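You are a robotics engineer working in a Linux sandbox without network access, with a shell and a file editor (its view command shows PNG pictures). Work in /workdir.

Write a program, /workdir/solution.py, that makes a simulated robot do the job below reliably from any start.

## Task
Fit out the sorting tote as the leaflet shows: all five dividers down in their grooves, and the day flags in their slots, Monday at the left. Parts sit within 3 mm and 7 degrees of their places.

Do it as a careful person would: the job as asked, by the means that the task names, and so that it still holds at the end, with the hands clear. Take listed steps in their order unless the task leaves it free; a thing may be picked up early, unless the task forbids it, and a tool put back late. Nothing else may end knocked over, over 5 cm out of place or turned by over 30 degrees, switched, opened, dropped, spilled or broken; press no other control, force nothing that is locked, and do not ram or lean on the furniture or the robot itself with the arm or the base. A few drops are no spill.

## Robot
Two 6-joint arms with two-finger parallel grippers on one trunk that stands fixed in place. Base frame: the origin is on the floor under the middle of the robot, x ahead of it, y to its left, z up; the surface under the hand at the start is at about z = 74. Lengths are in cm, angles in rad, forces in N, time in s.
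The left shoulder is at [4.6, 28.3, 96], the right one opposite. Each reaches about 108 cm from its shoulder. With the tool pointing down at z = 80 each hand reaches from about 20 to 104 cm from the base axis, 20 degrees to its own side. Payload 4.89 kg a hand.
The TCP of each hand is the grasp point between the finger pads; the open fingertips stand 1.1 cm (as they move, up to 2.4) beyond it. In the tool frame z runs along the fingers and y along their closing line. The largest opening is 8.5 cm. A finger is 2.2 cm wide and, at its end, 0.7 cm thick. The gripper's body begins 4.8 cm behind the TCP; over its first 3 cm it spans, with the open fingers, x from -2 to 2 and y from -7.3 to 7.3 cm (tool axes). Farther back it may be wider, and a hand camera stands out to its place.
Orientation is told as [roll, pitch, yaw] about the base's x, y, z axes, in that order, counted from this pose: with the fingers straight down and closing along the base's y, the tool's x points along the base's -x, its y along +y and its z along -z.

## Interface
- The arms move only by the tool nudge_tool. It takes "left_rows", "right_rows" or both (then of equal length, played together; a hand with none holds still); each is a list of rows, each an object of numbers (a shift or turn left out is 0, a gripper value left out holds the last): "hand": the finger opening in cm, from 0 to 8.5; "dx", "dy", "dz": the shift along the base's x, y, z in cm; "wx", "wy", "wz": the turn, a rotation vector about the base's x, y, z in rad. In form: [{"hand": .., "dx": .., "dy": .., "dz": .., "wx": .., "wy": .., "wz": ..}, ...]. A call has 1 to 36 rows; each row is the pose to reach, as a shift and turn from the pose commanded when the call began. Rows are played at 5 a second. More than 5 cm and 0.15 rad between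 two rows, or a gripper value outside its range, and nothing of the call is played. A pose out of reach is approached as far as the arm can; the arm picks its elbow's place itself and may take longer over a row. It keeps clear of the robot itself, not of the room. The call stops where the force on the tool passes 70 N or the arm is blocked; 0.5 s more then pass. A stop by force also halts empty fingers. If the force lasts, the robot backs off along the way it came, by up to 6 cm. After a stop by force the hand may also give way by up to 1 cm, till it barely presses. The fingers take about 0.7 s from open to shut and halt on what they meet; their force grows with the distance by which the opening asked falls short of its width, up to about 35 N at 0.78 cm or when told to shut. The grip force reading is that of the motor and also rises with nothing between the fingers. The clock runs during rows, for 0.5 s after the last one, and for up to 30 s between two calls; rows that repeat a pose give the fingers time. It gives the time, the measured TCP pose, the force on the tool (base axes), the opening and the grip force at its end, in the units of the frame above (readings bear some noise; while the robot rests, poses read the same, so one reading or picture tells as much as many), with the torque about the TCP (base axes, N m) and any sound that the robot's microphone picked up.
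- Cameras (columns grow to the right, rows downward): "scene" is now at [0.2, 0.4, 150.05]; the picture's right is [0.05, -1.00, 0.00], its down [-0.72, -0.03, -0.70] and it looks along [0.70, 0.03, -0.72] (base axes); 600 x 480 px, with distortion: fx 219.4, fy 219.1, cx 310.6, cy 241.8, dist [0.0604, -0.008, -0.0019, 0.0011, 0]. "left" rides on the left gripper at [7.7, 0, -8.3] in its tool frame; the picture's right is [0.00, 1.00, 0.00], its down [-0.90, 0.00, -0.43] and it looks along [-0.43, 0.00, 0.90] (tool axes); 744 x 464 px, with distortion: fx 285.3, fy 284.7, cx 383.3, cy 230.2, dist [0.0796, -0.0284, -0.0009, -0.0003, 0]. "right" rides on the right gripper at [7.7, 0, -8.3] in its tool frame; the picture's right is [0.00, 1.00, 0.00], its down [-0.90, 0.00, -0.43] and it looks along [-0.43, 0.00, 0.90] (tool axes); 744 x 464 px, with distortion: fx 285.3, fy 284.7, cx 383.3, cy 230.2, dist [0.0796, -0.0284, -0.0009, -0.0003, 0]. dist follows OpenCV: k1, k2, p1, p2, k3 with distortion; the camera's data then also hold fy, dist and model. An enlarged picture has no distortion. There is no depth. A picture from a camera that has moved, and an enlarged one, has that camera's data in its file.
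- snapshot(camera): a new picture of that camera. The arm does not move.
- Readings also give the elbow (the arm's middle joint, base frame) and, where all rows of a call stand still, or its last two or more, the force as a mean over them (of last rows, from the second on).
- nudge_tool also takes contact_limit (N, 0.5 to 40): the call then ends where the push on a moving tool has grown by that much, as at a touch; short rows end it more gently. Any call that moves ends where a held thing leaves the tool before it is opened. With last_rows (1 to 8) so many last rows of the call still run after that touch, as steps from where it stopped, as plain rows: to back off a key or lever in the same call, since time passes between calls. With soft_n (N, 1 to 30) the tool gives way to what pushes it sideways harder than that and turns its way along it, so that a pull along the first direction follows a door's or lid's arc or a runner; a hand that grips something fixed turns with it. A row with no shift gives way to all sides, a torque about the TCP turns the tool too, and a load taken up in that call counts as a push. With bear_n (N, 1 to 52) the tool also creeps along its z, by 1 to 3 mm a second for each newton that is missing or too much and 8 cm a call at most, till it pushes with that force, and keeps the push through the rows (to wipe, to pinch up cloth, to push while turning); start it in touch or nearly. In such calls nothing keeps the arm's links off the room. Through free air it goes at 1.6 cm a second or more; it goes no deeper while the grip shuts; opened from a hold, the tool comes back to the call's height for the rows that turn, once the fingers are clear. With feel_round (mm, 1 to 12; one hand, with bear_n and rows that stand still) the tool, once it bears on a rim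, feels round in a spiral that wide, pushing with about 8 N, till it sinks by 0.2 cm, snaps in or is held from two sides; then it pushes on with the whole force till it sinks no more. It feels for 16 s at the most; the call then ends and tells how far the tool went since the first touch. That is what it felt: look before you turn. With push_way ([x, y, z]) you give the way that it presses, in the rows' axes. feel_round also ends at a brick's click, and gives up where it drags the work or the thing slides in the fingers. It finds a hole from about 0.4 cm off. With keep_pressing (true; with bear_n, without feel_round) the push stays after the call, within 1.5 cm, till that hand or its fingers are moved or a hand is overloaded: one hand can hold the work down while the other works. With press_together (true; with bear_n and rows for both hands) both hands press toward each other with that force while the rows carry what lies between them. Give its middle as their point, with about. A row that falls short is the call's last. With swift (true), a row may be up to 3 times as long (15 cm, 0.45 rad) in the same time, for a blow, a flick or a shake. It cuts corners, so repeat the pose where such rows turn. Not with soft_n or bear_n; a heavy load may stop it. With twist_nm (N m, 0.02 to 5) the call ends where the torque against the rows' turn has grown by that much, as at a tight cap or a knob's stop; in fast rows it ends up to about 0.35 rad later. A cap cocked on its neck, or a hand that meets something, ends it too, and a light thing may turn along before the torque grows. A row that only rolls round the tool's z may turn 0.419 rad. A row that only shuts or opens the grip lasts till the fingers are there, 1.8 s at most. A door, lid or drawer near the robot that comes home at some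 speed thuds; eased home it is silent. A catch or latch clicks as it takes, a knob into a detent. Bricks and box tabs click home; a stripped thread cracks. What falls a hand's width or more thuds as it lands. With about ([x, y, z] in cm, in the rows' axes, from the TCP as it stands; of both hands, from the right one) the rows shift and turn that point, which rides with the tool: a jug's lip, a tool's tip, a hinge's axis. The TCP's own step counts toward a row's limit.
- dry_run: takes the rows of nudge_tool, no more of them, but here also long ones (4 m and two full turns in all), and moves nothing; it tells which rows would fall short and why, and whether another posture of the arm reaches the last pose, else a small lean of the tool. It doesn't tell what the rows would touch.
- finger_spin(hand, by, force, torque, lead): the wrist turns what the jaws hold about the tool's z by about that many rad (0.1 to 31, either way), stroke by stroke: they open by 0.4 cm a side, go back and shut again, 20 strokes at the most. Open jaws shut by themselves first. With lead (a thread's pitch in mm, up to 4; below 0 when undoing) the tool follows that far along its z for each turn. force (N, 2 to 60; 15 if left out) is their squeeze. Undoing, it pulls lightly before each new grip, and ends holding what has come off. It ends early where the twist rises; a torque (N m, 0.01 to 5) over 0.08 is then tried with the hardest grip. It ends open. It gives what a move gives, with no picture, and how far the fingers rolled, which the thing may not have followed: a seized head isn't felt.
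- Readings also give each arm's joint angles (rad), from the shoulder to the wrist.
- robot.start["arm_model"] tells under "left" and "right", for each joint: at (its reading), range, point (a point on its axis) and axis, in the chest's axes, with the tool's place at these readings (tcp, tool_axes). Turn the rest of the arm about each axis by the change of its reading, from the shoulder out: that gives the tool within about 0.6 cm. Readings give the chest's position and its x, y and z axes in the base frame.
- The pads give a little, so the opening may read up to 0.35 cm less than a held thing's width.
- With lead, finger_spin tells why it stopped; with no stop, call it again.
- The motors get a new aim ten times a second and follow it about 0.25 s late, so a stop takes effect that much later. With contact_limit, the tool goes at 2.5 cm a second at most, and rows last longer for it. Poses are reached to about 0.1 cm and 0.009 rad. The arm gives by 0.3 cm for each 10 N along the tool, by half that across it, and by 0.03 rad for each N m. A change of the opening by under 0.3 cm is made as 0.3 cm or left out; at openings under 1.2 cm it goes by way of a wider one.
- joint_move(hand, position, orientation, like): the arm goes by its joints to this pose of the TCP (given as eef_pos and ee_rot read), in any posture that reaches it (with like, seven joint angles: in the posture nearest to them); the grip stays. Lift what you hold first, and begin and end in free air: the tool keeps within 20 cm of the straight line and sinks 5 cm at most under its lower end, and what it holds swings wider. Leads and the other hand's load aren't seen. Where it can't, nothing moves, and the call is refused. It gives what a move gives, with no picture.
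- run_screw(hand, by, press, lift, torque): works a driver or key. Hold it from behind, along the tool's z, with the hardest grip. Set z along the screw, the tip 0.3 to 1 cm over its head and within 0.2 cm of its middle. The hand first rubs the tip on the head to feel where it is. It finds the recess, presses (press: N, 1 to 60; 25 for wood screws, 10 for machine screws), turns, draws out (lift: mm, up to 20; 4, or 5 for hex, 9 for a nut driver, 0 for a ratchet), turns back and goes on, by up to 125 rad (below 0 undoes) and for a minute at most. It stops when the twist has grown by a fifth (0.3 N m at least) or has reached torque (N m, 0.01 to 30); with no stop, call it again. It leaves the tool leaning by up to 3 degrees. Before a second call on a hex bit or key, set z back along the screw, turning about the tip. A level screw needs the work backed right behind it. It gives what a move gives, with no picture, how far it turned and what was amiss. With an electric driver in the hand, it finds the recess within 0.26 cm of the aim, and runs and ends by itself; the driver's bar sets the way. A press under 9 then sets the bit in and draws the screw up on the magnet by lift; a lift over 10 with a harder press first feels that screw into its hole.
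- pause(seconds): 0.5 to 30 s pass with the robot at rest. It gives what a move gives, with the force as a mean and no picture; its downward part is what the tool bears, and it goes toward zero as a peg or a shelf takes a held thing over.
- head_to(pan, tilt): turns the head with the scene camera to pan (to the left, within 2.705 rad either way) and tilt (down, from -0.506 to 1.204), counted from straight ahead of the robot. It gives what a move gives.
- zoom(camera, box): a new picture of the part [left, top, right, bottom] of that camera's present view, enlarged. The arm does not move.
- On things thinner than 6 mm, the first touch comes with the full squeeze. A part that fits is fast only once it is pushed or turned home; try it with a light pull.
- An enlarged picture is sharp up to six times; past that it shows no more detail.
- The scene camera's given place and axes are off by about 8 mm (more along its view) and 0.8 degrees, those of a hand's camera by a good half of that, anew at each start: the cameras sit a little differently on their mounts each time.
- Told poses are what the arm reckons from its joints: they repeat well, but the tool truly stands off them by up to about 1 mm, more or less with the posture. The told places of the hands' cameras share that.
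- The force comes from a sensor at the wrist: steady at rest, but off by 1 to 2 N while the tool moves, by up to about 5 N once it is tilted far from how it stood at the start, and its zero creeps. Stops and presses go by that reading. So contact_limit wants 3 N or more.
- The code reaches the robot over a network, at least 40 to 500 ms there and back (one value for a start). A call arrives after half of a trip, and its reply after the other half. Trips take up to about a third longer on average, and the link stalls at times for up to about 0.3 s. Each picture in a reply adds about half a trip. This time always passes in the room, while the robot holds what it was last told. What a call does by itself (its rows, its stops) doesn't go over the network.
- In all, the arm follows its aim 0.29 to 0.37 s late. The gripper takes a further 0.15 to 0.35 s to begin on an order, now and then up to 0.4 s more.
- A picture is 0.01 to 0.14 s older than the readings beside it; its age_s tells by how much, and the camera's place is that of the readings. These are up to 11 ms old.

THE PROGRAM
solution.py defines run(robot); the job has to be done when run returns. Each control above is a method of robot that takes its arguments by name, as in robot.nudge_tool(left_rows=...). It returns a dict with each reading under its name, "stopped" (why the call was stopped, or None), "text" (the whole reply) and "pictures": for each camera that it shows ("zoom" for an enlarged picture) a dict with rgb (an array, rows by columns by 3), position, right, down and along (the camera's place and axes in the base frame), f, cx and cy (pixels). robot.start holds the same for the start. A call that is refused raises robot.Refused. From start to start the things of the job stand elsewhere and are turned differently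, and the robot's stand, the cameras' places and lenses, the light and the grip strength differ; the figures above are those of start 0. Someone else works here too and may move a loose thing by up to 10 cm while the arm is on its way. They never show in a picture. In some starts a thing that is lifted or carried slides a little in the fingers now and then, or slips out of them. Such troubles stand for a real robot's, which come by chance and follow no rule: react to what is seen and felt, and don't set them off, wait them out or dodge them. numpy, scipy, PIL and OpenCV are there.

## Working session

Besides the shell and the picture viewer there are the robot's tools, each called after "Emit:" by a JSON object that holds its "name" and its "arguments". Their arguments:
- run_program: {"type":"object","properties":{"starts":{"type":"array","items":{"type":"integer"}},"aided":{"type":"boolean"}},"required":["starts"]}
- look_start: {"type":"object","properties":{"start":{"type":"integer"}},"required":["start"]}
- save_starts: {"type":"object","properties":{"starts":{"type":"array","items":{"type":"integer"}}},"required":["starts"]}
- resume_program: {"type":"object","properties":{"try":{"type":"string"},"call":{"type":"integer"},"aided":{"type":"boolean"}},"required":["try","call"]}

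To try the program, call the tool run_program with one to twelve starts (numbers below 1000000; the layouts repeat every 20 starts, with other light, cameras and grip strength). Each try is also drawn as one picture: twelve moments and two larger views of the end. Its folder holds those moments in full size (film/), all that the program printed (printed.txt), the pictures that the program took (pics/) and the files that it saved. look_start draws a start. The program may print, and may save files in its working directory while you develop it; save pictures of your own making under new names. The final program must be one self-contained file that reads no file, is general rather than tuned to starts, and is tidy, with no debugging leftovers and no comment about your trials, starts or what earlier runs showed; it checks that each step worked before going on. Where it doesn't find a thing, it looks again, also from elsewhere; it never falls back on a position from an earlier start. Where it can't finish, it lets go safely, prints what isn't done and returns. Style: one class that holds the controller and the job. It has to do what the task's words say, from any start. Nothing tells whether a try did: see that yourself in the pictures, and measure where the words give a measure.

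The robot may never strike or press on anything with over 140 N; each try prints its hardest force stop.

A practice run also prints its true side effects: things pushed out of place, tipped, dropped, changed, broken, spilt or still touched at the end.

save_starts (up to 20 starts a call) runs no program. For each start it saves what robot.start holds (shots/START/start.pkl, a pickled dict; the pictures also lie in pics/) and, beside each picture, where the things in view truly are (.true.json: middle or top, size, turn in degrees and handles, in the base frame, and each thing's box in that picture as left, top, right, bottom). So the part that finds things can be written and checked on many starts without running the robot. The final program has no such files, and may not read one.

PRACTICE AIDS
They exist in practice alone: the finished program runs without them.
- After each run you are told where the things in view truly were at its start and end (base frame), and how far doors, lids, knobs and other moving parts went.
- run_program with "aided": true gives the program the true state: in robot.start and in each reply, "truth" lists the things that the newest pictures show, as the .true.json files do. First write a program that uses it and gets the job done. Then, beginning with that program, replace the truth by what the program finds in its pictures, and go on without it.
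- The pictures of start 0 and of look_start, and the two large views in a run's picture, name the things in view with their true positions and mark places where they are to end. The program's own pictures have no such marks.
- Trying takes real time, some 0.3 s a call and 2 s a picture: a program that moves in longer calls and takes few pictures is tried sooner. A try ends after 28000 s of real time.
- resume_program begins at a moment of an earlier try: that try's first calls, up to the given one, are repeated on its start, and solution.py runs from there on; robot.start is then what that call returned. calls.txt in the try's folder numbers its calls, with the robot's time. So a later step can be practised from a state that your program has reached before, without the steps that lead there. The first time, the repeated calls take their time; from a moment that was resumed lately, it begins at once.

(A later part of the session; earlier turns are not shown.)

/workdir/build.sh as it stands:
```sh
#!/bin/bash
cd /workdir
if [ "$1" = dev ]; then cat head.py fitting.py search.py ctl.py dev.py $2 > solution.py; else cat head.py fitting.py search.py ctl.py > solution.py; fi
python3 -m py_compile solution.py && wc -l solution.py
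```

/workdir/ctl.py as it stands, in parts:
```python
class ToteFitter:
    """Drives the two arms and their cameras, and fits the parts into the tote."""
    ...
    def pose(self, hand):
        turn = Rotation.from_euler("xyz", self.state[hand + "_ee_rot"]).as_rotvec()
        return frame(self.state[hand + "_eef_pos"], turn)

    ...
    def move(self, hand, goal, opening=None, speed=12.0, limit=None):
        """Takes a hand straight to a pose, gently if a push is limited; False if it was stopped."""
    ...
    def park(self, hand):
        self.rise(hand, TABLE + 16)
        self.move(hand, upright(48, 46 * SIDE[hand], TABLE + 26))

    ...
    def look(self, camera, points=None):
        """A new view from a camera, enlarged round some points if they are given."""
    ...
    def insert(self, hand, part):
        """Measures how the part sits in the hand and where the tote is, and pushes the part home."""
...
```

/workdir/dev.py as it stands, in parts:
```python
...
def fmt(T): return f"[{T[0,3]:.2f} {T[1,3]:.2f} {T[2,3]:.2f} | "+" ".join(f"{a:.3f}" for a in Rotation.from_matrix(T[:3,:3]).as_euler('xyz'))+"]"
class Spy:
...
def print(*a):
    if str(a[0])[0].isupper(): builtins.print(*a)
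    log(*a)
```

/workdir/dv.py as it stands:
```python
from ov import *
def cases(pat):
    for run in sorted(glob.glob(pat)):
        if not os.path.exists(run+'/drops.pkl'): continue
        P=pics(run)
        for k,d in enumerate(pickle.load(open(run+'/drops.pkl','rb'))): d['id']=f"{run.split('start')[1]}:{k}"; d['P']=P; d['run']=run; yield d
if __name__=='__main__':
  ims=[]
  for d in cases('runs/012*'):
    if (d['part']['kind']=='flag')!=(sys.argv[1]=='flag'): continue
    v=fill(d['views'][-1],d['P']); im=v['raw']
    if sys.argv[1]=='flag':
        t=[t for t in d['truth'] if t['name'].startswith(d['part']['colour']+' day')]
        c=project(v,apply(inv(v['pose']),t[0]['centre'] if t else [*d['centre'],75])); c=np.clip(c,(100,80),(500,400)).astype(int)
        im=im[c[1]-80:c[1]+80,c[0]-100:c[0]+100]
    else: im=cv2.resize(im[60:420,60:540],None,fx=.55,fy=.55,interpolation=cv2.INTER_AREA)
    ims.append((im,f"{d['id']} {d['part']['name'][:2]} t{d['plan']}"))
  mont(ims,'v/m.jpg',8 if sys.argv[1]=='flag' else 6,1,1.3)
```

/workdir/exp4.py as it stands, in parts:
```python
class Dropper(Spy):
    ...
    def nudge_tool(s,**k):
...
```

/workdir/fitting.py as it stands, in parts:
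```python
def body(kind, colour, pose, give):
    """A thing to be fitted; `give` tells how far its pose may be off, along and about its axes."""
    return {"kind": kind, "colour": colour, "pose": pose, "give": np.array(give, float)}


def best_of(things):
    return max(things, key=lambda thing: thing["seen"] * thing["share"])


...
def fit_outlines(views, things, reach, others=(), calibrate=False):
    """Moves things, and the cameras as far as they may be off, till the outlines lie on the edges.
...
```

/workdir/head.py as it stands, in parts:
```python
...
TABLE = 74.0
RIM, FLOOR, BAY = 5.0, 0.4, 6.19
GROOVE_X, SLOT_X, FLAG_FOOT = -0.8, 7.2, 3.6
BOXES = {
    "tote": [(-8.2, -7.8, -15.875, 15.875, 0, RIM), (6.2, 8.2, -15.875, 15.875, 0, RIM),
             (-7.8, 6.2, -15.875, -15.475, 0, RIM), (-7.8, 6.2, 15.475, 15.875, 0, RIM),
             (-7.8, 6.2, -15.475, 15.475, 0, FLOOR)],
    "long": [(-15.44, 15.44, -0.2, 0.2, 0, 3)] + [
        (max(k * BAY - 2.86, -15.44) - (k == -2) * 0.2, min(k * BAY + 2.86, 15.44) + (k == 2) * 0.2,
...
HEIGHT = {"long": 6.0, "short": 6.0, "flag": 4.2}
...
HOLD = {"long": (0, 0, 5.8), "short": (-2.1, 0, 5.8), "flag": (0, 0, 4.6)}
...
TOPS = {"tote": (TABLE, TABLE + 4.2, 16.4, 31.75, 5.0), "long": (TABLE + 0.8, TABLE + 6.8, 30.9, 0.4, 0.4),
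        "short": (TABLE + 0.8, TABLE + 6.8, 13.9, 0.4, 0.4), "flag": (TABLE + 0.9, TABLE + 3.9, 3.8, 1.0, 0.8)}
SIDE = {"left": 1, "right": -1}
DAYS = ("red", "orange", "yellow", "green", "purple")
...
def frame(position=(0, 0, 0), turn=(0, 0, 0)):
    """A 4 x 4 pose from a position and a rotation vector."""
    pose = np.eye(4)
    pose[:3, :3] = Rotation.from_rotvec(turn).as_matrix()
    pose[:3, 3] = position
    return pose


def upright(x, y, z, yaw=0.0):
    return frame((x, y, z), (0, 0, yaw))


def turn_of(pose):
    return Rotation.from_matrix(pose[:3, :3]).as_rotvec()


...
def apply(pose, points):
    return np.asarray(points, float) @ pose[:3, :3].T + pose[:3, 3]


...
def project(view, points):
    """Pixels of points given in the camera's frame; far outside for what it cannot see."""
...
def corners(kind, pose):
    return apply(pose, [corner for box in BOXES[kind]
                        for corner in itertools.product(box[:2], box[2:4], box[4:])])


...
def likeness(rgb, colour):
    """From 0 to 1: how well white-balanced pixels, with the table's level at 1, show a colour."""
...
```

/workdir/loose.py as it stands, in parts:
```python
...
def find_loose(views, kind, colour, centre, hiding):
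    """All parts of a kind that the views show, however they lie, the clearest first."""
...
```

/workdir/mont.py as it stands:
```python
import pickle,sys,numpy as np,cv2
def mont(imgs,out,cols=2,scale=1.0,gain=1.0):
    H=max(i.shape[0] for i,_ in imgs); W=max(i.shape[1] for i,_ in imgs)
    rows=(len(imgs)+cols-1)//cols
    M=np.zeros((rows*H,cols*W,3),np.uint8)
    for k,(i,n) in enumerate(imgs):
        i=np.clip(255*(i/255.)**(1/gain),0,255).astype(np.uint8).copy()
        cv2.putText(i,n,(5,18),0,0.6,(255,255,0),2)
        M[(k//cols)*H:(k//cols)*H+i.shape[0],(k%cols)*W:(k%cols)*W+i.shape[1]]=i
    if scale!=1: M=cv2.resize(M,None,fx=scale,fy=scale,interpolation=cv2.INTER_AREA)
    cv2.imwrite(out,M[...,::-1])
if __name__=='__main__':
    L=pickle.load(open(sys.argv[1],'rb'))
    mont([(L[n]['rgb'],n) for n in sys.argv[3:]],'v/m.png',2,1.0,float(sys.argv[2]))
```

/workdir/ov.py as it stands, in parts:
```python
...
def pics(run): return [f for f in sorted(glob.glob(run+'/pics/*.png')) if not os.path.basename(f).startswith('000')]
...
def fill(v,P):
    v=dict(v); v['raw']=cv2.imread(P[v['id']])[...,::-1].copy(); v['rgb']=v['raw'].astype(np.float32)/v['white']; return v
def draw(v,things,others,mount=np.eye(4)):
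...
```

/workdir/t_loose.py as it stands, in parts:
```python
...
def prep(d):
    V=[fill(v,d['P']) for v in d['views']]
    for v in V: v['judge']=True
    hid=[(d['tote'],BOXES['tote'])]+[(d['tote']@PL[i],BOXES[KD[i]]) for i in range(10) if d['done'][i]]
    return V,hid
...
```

```bash
cd /workdir && cat > exp5.py <<'EOF'

def rows_to(s,hand,*goals):
    st=s.aim[hand]
    return [dict(zip(("dx","dy","dz","wx","wy","wz"),map(float,np.r_[g[:3,3]-st[:3,3],turn_of(g@inv(st))]))) for g in goals]
def run(robot):
    s=ToteFitter(Spy(robot)); R=robot
    P=builtins.print
    for hand in SIDE: s.park(hand)
    def dry(tag,**k):
        t=time.time()
        try:
            o=R.dry_run(**k); P(tag,round(time.time()-t,1),{a:b for a,b in o.items() if a not in('truth','pictures') and not a.startswith(('left_','right_','chest','head'))})
        except R.Refused as e: P(tag,'REFUSED',e)
    dry('ok',left_rows=rows_to(s,'left',upright(55,20,90)))
    dry('far',left_rows=rows_to(s,'left',upright(55,20,90),upright(130,20,90)))
    dry('yaw3.1',left_rows=rows_to(s,'left',upright(55,20,90,1.5),upright(55,20,90,3.1)))
    dry('self',left_rows=rows_to(s,'left',upright(48,-46,100)))
    # V with flag: right = A (edge pinch), left = B
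    C=upright(50,0,100)
    part=C@frame(turn=(-np.pi/4,0,0))@upright(0,0,-2.5)
    B=part@frame(HOLD['flag']); A=part@upright(0,0,2.5)@frame(turn=(np.pi/2,0,0))@upright(0,0,2,np.pi/2)
    P(fmt(A),fmt(B))
    dry('V',left_rows=rows_to(s,'left',B@upright(0,0,10),B),right_rows=rows_to(s,'right',A,A))
    P(s.move('right',A,3.8), s.move('left',B@upright(0,0,10),2.6)); s.look('scene',apply(C,[(-15,-20,-10),(15,20,20)]))
    dry('V2',left_rows=rows_to(s,'left',B))
    P(s.move('left',B,speed=2.5,limit=6),fmt(inv(B)@s.pose('left')),fmt(inv(A)@s.pose('right')), s.state['text'][:900]); s.look('scene',apply(C,[(-15,-20,-10),(15,20,20)])); s.look('left'); s.look('right')
    s.move('left',B@upright(0,0,10))
    s.park('left'); s.park('right')
    g=s.aim['left']
    r=s.move('left',upright(120,46,100)); P(r,fmt(s.pose('left')),s.state['stopped'],[x for x in s.state['text'].split('\n') if not x.startswith(('clock','left','right','chest','head','truth'))], list(s.state))
    s.state=R.nudge_tool(left_rows=[{'dx':-4}]); P(fmt(s.pose('left')))
EOF
./build.sh dev exp5.py
```

```text
759 solution.py
```

Emit:
{"name": "run_program", "arguments": {"starts": [0], "aided": true}}

```text
start 0: the program ran to its end; ended at 39 s after 20 calls; force stops 0; side effects: none; picture: runs/013_start0/film.png
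truly, at the start (base frame, cm): sorting tote middle [70.7, -1.7, 76.5], turned -91.0 degrees; long divider middle [73.9, 37.3, 77.8], turned -11.0 degrees; short divider middle [73.1, 33.4, 77.8], turned -11.0 degrees; short divider middle [72.4, 29.5, 77.8], turned -11.0 degrees; short divider middle [71.6, 25.5, 77.8], turned -11.0 degrees; short divider middle [70.8, 21.6, 77.8], turned -11.0 degrees; red day flag middle [70.3, -29.2, 77.0], turned -93.0 degrees; orange day flag middle [62.2, -31.9, 77.0], turned -93.0 degrees; yellow day flag middle [70.0, -35.4, 77.0], turned -93.0 degrees; green day flag middle [61.8, -38.0, 77.0], turned -93.0 degrees; purple day flag middle [62.5, -25.7, 77.0], turned -93.0 degrees; divider stand middle [72.4, 29.5, 75.2], turned -101.0 degrees; return label middle [60.9, -54.5, 81.5], turned -90.0 degrees; flag stand middle [66.2, -32.1, 75.1], turned -93.0 degrees; label feeder middle [64.9, -54.5, 77.7], turned -90.0 degrees; charger box middle [48.3, -54.5, 75.0], turned -94.0 degrees
truly, at the end (base frame, cm): sorting tote middle [70.7, -1.7, 76.5], turned -91.0 degrees; long divider middle [73.9, 37.3, 77.8], turned -11.0 degrees; short divider middle [73.1, 33.4, 77.8], turned -11.0 degrees; short divider middle [72.4, 29.5, 77.8], turned -11.0 degrees; short divider middle [71.6, 25.5, 77.8], turned -11.0 degrees; short divider middle [70.8, 21.6, 77.8], turned -11.0 degrees; red day flag middle [70.3, -29.2, 77.0], turned -93.0 degrees; orange day flag middle [62.2, -31.9, 77.0], turned -93.0 degrees; yellow day flag middle [70.0, -35.4, 77.0], turned -93.0 degrees; green day flag middle [61.8, -38.0, 77.0], turned -93.0 degrees; purple day flag middle [62.5, -25.7, 77.0], turned -93.0 degrees; return label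 middle [60.9, -54.5, 81.5], turned -90.0 degrees; charger box middle [48.3, -54.5, 75.0], turned -94.0 degrees; earphone box middle [38.3, -54.5, 74.9], turned -87.0 degrees; label feeder middle [64.9, -54.5, 77.7], turned -90.0 degrees; brown mailer left inner wall middle [47.3, -67.5, 74.1], turned to 0.0 degrees (shut 90.0, open 0.0)
truly, parts that move: brown mailer left inner wall turns from 90 (shut) to 0 (open) degrees: 0 at the start, 0 to 0 on the way, 0 at the end
last pose from here)'}
yaw3.1 0.2 {'stopped': None, 'text': 'left hand would fall short: row 2 (row 2: joint 6 at its end (1 is at the shoulder); short by 0.2 cm and 0.192 rad; another posture of the arm reaches the last pose)', 'left hand would fall short': 'row 2 (row 2: joint 6 at its end (1 is at the shoulder); short by 0.2 cm and 0.192 rad; another posture of the arm reaches the last pose)'}
self 0.2 {'stopped': None, 'text': 'left hand would fall short: row 1 (row 1: joint 3 at its end (1 is at the shoulder); short by 10.9 cm and 0.0 rad; no clear posture reaches the last pose from here)', 'left hand would fall short': 'row 1 (row 1: joint 3 at its end (1 is at the shoulder); short by 10.9 cm and 0.0 rad; no clear posture reaches the last pose from here)'}
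[50.00 -1.41 101.41 | 0.000 -0.785 1.571] [50.00 1.48 101.48 | -0.785 0.000 0.000]
V 0.2 {'stopped': None, 'text': 'every row is in reach', 'every row is in reach': ''}
True True
V2 0.2 {'stopped': None, 'text': 'every row is in reach', 'every row is in reach': ''}
True [0.00 0.04 0.00 | -0.002 0.000 0.003] [-0.06 -0.01 -0.01 | 0.001 -0.002 -0.004] clock: 21.4
left_eef_pos: [50.0, 1.51, 101.46]
left_ee_rot: [-0.787, 0.002, 0.002]
left_force: [-3.1, -2.6, 0.1]
left_ft_torque: [0.31, -0.36, 0.32]
left_finger_gap: 2.59
left_gripper_force: 0.0
left_joint angles: [0.215, 0.131, 0.0, 2.025, 2.367, 0.806, 0.302]
left_elbow: [11.31, 40.09, 138.08]
right_eef_pos: [50.01, -1.45, 101.37]
right_ee_rot: [0.005, -0.787, 1.565]
right_force: [0.7, 0.1, 0.9]
right_ft_torque: [-0.16, 0.04, 0.07]
right_finger_gap: 3.81
right_gripper_force: 0.1
right_joint angles: [0.216, 0.133, 0.0, 2.025, 2.368, 0.806, -1.267]
right_elbow: [11.41, -40.1, 138.12]
left joints allow a turn about the tool's z of: [3.316, -2.618]
chest position: [0.0, 0.01, 96.01]
chest axes: [[1.0, 0.0, 0.0], [0.0, 1.0, 0.0], [0.0, 0.0, 1.0]]
head pan, tilt: [0.045, 0.798]
True [93.70 45.99 99.98 | 0.000 -0.003 0.000] None [] ['stopped', 'text', 'clock', 'left_eef_pos', 'left_ee_rot', 'left_force', 'left_ft_torque', 'left_finger_gap', 'left_gripper_force', 'left_joint angles', 'left_elbow', 'left hand out of reach, approached as far as the arm can', 'right_eef_pos', 'right_ee_rot', 'right_force', 'right_ft_torque', 'right_finger_gap', 'right_gripper_force', 'right_joint angles', 'right_elbow', "left joints allow a turn about the tool's z of", 'chest position', 'chest axes', 'head pan, tilt', 'truth', 'pictures']
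[89.69 46.04 99.90 | 0.000 -0.003 0.002]
```

```bash
cd /workdir && head -c 900 runs/013_start0/printed.txt; ls runs/013_start0/pics; python3 - <<'EOF'
from ov import *
P=pics('runs/013_start0')
mont([(cv2.imread(p)[...,::-1].copy(),str(i)) for i,p in enumerate(P)],'v/m.jpg',2,.7,1.2)
EOF
```

```text
ok 0.6 {'stopped': None, 'text': 'every row is in reach', 'every row is in reach': ''}
far 0.2 {'stopped': None, 'text': 'left hand would fall short: row 2 (row 2: joint 3 at its end (1 is at the shoulder); short by 36.0 cm and 0.0 rad; no clear posture reaches the last pose from here)', 'left hand would fall short': 'row 2 (row 2: joint 3 at its end (1 is at the shoulder); short by 36.0 cm and 0.0 rad; no clear posture reaches the last pose from here)'}
yaw3.1 0.2 {'stopped': None, 'text': 'left hand would fall short: row 2 (row 2: joint 6 at its end (1 is at the shoulder); short by 0.2 cm and 0.192 rad; another posture of the arm reaches the last pose)', 'left hand would fall short': 'row 2 (row 2: joint 6 at its end (1 is at the shoulder); short by 0.2 cm and 0.192 rad; another posture of the arm reaches the last pose)'}
self 0.2 {'stopped': None, 'text': 'left hand would fall short: 000_left.json
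000_left.png
000_right.json
000_right.png
000_scene.json
000_scene.png
012_zoom.json
012_zoom.png
016_zoom.json
016_zoom.png
017_left.json
017_left.png
018_right.json
018_right.png
```

View /workdir/v/m.jpg

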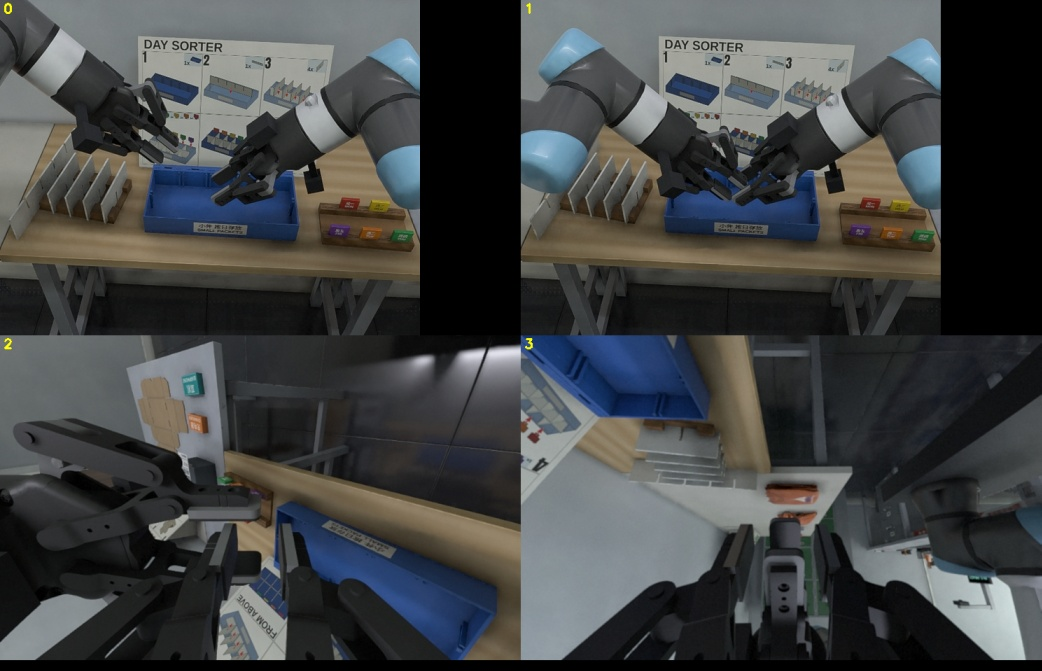

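```bash
cd /workdir && cat > t_l2.py <<'EOF'
from t_loose import *
ims=[]
for d in cases('runs/012*'):
    if d['id'] not in sys.argv[1:]: continue
    p=d['part']; V,hid=prep(d)
    t=[t for t in d['truth'] if t['name'].startswith(p['colour']+' day')][0]
    f=find_loose(V,'flag',p['colour'],d['centre'],hid)
    print(d['id'],t['centre'],t['tilt'],t['yaw'],[(apply(x['pose'],(0,0,2.1)),x['trials']) for x in f[:2]])
    for v in V:
        im=draw(v,f[:1],hid); c=np.clip(project(v,apply(inv(v['pose']),t['centre'])),40,np.array(im.shape[1::-1])-40).astype(int)
        ims.append((cv2.resize(im[c[1]-40:c[1]+40,c[0]-40:c[0]+40],None,fx=2.5,fy=2.5,interpolation=cv2.INTER_CUBIC),d['id']))
mont(ims,'v/m.jpg',5,1,1.2)
EOF
python3 t_l2.py 1:1 7:1 8:3 12:3 13:3
```

```text
1:1 [65.9, -17.1, 74.4] 90 -99.0 [(array([ 66.25, -16.33,  74.32]), [(312, np.float64(0.4)), (282, np.float64(0.33)), (272, np.float64(0.35)), (298, np.float64(0.35))]), (array([ 66.96, -16.72,  73.69]), [(244, np.float64(0.32)), (227, np.float64(0.28)), (183, np.float64(0.24)), (187, np.float64(0.23))])]
12:3 [65.4, 0.9, 80.9] 90 -3.0 [(array([65.14,  0.33, 81.85]), [(349, np.float64(0.45)), (390, np.float64(0.49)), (297, np.float64(0.39)), (340, np.float64(0.44))]), (array([65.85,  1.47, 80.8 ]), [(330, np.float64(0.46)), (221, np.float64(0.35)), (194, np.float64(0.32)), (327, np.float64(0.49))])]
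13:3 [67.1, -19.9, 75.6] 87 -130.0 [(array([ 67.71, -22.09,  75.19]), [(292, np.float64(0.34)), (252, np.float64(0.33)), (234, np.float64(0.27)), (230, np.float64(0.3))]), (array([ 67.04, -21.05,  74.75]), [(248, np.float64(0.37)), (201, np.float64(0.27)), (217, np.float64(0.31)), (213, np.float64(0.32))])]
7:1 [65.8, -16.9, 74.8] 90 -124.0 [(array([ 65.56, -15.31,  73.57]), [(172, np.float64(0.6)), (138, np.float64(0.36)), (138, np.float64(0.33)), (150, np.float64(0.42))]), (array([ 65.85, -17.85,  73.49]), [(133, np.float64(0.29)), (129, np.float64(0.37)), (117, np.float64(0.38)), (153, np.float64(0.65))])]
8:3 [71.6, -35.2, 75.9] 90 -91.0 [(array([ 72.02, -35.41,  75.78]), [(362, np.float64(0.47)), (423, np.float64(0.5)), (373, np.float64(0.49)), (414, np.float64(0.48))]), (array([ 72.07, -34.85,  75.06]), [(333, np.float64(0.4)), (237, np.float64(0.31)), (274, np.float64(0.33)), (303, np.float64(0.38))])]
```

View /workdir/v/m.jpg

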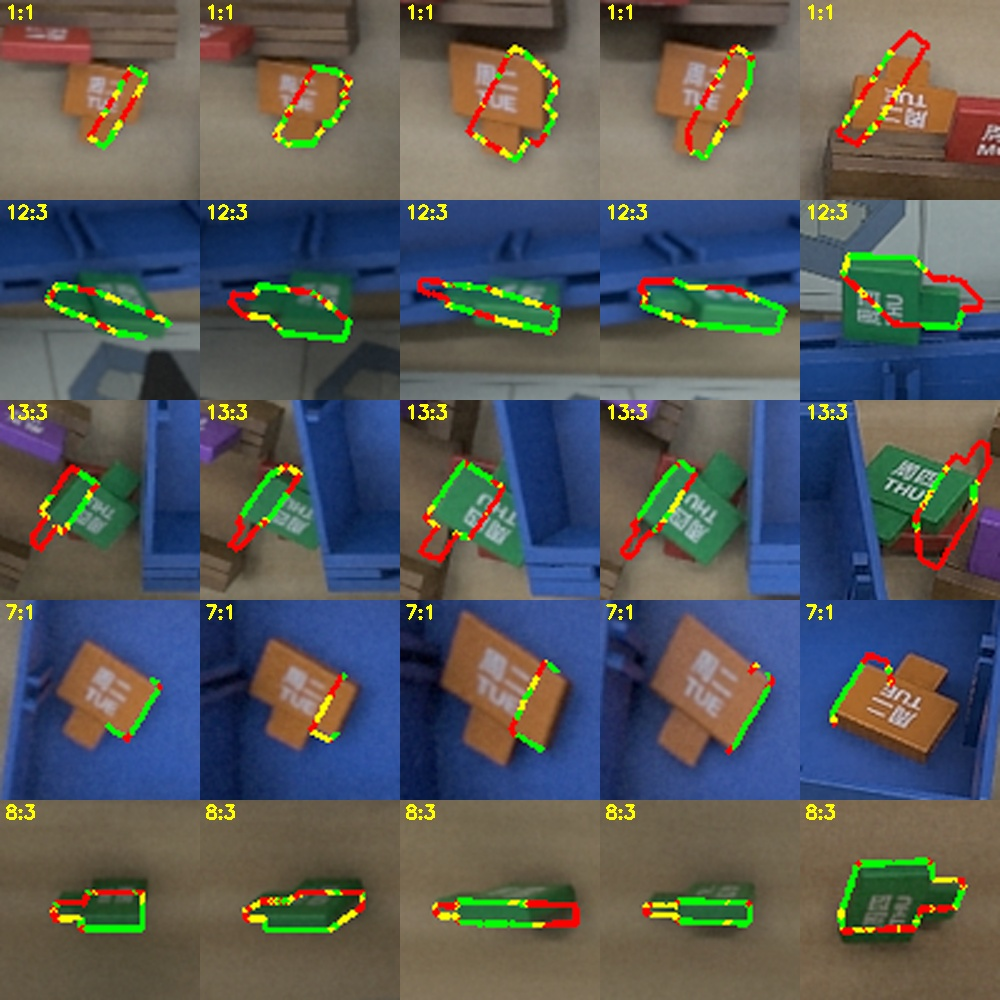

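```bash
cd /workdir && cat > loose.py <<'EOF'


def evidence(view, colour, hiding):
    """A picture of +0.5 where a colour shows and -0.5 where not; 0 behind things that hide it."""
    shown = likeness(cv2.blur(view["rgb"], (3, 3)), colour).astype(np.float32) - 0.5
    if colour in DAYS:
        print_size = int(view["f"] / 70 if view["camera"] in SIDE else view["f"] / 200) * 2 + 1
        shown = cv2.morphologyEx(shown, cv2.MORPH_CLOSE, np.ones((print_size,) * 2))
    for pose, boxes in hiding:
        for box in boxes:
            points = np.array(list(itertools.product(*np.linspace(box[::2], box[1::2], 5).T)))
            pixels = project(view, apply(inv(view["pose"]) @ pose, points))
            if (pixels[:, 0] > -1e3).sum() > 2:
                cv2.fillConvexPoly(shown, cv2.convexHull(pixels[pixels[:, 0] > -1e3].astype(np.int32)), 0)
    shown[[0, -1]], shown[:, [0, -1]] = 0, 0
    return shown


def read(view, shown, points):
    """What a picture holds at points given in its camera's frame."""
    pixels = np.clip(project(view, points) + 0.5, 0, np.array(shown.shape[::-1]) - 1).astype(int)
    return shown[pixels[..., 1], pixels[..., 0]]


def silhouette_scores(views, maps, kind, centres, turns, border):
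    """How well a flat part's colour fills each of many poses and ends round them; 1 at best."""
    half, middle = TOPS[kind][2] / 2, HEIGHT[kind] / 2
    if kind == "flag":
        rim = [(0, 2.1, 0, 1), (0, -2.1, 0, -1)] + [
            (x * side, z, a * side, b) for side in (-1, 1) for x, z, a, b in
            ((1.6, 2.1, 0, 1), (1.9, 1.6, 1, 0), (1.9, -0.2, 1, 0), (1.6, -0.7, 0, -1), (0.8, -1.7, 1, 0))]
    else:
        rim = [(x * half, z * middle, 0, z) for x in np.linspace(-0.85, 0.85, 7) for z in (-1, 1)]
        rim += [(x * half, z * middle, x, 0) for x in (-1, 1) for z in (-0.6, 0, 0.6)]
    rim, out = (np.insert(np.array(rim)[:, k:k + 2], 1, 0, 1) for k in (0, 2))
    inside, scores = np.r_[rim - 0.4 * out, 0.4 * rim[::2]], 0
    for view, shown in zip(views, maps):
        axes = view["pose"][:3, :3].T @ turns.as_matrix()
        ray = apply(inv(view["pose"]), centres)[:, None]
        sight = ray @ axes
        ahead, through = sight @ out.T, sight[..., 1:2]
        beside = abs(through)[..., 0, None] * out - (np.sign(through) * ahead)[:, 0, :, None] * (0, 1, 0)
        ring = rim + (border + 0.2) * beside / norm(beside, axis=2, keepdims=True)
        filled, around = (read(view, shown, points @ axes.transpose(0, 2, 1) + ray).mean(1)
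                          for points in (inside, ring))
        # A thin outline fits into any patch of the colour, so a broad one counts for more.
        breadth = abs(through[:, 0, 0]) / norm(sight[:, 0], axis=1)
        scores = scores + filled * (AW + (1.5 - AW) * breadth if kind == "flag" else 1) - around
    return scores / len(views)

AW=0.4
def match_loose(views, kind, colour, centre, hiding, count):
    """The likeliest poses of a part that may lie any way near a centre."""
    rng, flag = np.random.default_rng(0), kind == "flag"
    maps = [evidence(view, colour, [*hiding, *view["hands"]]) for view in views]
    cloud = rng.uniform((-22, -22, 0), (22, 22, 11), (300000, 3)) + (*centre, TABLE)
    shown = sum(read(view, image, apply(inv(view["pose"]), cloud)) for view, image in zip(views, maps))
    cloud = cloud[shown > max((0.75 if flag else 0.5) * shown.max(), 0.3)]
    if len(cloud) == 0:
        return []
    centres = rng.choice(cloud, 40000)
    turns = Rotation.from_euler("yxz" if flag else "xyz", rng.uniform(-1, 1, (40000, 3)) * (
        np.pi if flag else np.pi / 2, np.pi / 2 if flag else 0.3, np.pi / 2))
    scores = silhouette_scores(views, maps, kind, centres, turns, 0.7)
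    # The best pose of each cell of space goes on, so that one part does not crowd out the others.
    order = np.argsort(-scores)
    cells = np.round(np.c_[centres / 1.3, 1.5 * flag * turns.apply((0, 0, 1))])[order]
    keep = order[np.sort(np.unique(cells, axis=0, return_index=True)[1])[:150]]
    centres, turns = centres[keep], turns[keep]
    length = TOPS[kind][2]
    stride = np.array([length / 10 + 0.2, 0.5, 0.7, 1.4 / HEIGHT[kind], 1.4 / length, 1.4 / length])
    for size in np.geomspace(1, 0.15, 14):
        steps = rng.normal(size=(len(keep), 24, 6)) * size * stride * (np.arange(24) > 0)[:, None]
        steps = (steps * (rng.random(steps.shape) < 0.6)).reshape(-1, 6)
        turns = turns[np.repeat(np.arange(len(keep)), 24)] * Rotation.from_rotvec(steps[:, 3:])
        centres = np.repeat(centres, 24, 0) + turns.apply(steps[:, :3])
        scores = silhouette_scores(views, maps, kind, centres, turns, 0.25 + 0.4 * size).reshape(-1, 24)
        best = scores.argmax(1) + 24 * np.arange(len(keep))
        centres, turns, scores = centres[best], turns[best], scores.max(1)
    poses = []
    for index in np.argsort(-scores):
        pose = frame(centres[index], turns[index].as_rotvec())
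        if scores[index] > 0.25 and all(
                norm(pose[:3, 3] - other[:3, 3]) > 1.5 or abs(pose[:3, 1] @ other[:3, 1]) < 0.9 for other in poses):
            poses.append(pose)
    return poses[:count]


def find_loose(views, kind, colour, centre, tote, others):
    """The part of a kind that the views show most clearly, however it lies."""
    found = []
    for pose, angle in itertools.product(match_loose(views, kind, colour, centre, others, 4),
                                         np.arange(0, 6, np.pi / 2 if kind == "flag" else np.pi)):
        start = pose @ frame(turn=(0, angle, 0)) @ upright(0, 0, -HEIGHT[kind] / 2)
        thing = body(kind, colour, start, (1, 1, 1, 0.3, 0.3, 0.3))
        fit_outlines(views, [thing], 0.6, [(tote, BOXES["tote"]), *others])
        if corners(kind, thing["pose"])[:, 2].min() > TABLE - 0.6:
            found.append(thing)
    return best_of(found) if found else None
EOF
cat > t_loose.py <<'EOF'
from dv import *
import time
exec(open('loose.py').read())
np.set_printoptions(precision=2,suppress=True,linewidth=220)
PL=[upright(GROOVE_X,0,FLOOR,-np.pi/2)]+[upright(GROOVE_X,(k-1.5)*BAY,FLOOR) for k in range(4)]+[upright(SLOT_X,(2-k)*BAY,FLAG_FOOT,np.pi/2) for k in range(5)]
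KD=['long']+['short']*4+['flag']*5
def prep(d):
    V=[fill(v,d['P']) for v in d['views']]
    for v in V: v['judge']=True
    hid=[(d['tote']@PL[i],BOXES[KD[i]]) for i in range(10) if d['done'][i]]
    return V,hid
if __name__=='__main__':
  out=[]
  for d in cases('runs/012*'):
    p=d['part']; kind=p['kind']
    if not (d['id'] in sys.argv[1:] or kind in sys.argv[1:]): continue
    V,hid=prep(d); t0=time.time()
    f=find_loose(V,kind,p['colour'],d['centre'],d['tote'],hid)
    T=[t for t in d['truth'] if t['name'].startswith(p['colour']+' day' if kind=='flag' else kind+' div')]
    if f is None: out.append(d['id']+' none'); continue
    c=apply(f['pose'],(0,0,HEIGHT[kind]/2)); e=min([norm(c-t['centre']) for t in T]+[99]); t=min(T,key=lambda t:norm(c-t['centre'])) if T else {'tilt':-1}
    out.append(f"{d['id']:5s}e{e:.1f} {np.degrees(np.arccos(f['pose'][2,2])):3.0f}/{t['tilt']:3} {f['seen']} {f['share']:.2f}")
  for i in range(0,len(out),5): print(' | '.join(out[i:i+5]))
  print(time.time()-t0)
EOF
(python3 t_loose.py flag > o1.txt 2>&1 &) ; python3 t_loose.py long; sleep 200; cat o1.txt
```

```text
11:4 e0.0   0/  0 1931 0.80 | 13:4 e99.0  94/ 90 695 0.22
8.262959480285645
1:0  e0.2   1/  0 608 0.76 | 1:1  e0.2  93/ 90 692 0.79 | 1:2  e0.2   1/  0 620 0.93 | 1:3  e0.2  90/ 90 742 0.89 | 11:0 e0.9 142/ 15 482 0.62
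11:1 e0.1  95/ 90 636 0.74 | 11:2 e0.1  90/ 90 722 0.88 | 11:3 e0.4  15/  0 493 0.64 | 12:0 e0.1  90/ 90 807 0.92 | 12:1 e1.3 179/  0 500 0.62
12:2 e0.2  24/ 24 753 0.94 | 12:3 e0.1  90/ 90 604 0.94 | 13:0 e0.2  87/ 86 677 0.89 | 13:1 e0.2  52/ 52 704 0.93 | 13:2 e0.3  53/ 52 664 0.92
13:3 e0.3  84/ 87 548 0.83 | 16:0 e0.1  95/ 90 688 0.80 | 16:1 e0.2   1/  0 614 0.76 | 16:2 e0.2   1/  0 646 0.80 | 16:3 e0.1  71/ 76 697 0.80
18:0 e0.1  89/ 90 713 0.92 | 18:1 e0.2   2/  0 543 0.68 | 18:2 e1.0  51/  0 389 0.48 | 18:3 e0.2  78/ 78 751 0.90 | 19:0 e0.2   2/  0 628 0.79
19:1 e1.3 178/  0 508 0.64 | 19:2 e1.3 170/ 90 353 0.45 | 19:3 e1.2 179/  0 512 0.64 | 3:0  e0.0  90/ 90 652 0.91 | 3:1  e0.2   1/  0 644 0.83
3:2  e0.2   1/  0 608 0.94 | 3:3  e0.1   1/  0 572 0.74 | 6:0  e0.2   0/  0 525 0.80 | 6:1  e0.2   1/  0 628 0.78 | 6:2  e0.2 105/103 700 0.83
6:3  e0.2   1/  0 569 0.72 | 7:0  e0.1  93/ 90 597 0.86 | 7:1  e0.1  89/ 90 570 0.72 | 7:2  e0.5 144/  0 394 0.49 | 7:3  e0.6  46/  0 336 0.43
8:0  e0.2   0/  0 535 0.80 | 8:1  e0.1  93/ 90 635 0.73 | 8:2  e0.6 145/  0 390 0.49 | 8:3  e0.1  90/ 90 651 0.78 | 9:0  e0.3   1/  0 611 0.75
9:1  e0.1   0/  0 683 0.88 | 9:2  e0.2   0/  0 625 0.93 | 9:3  e0.4   8/  0 483 0.62
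3.2859764099121094
```

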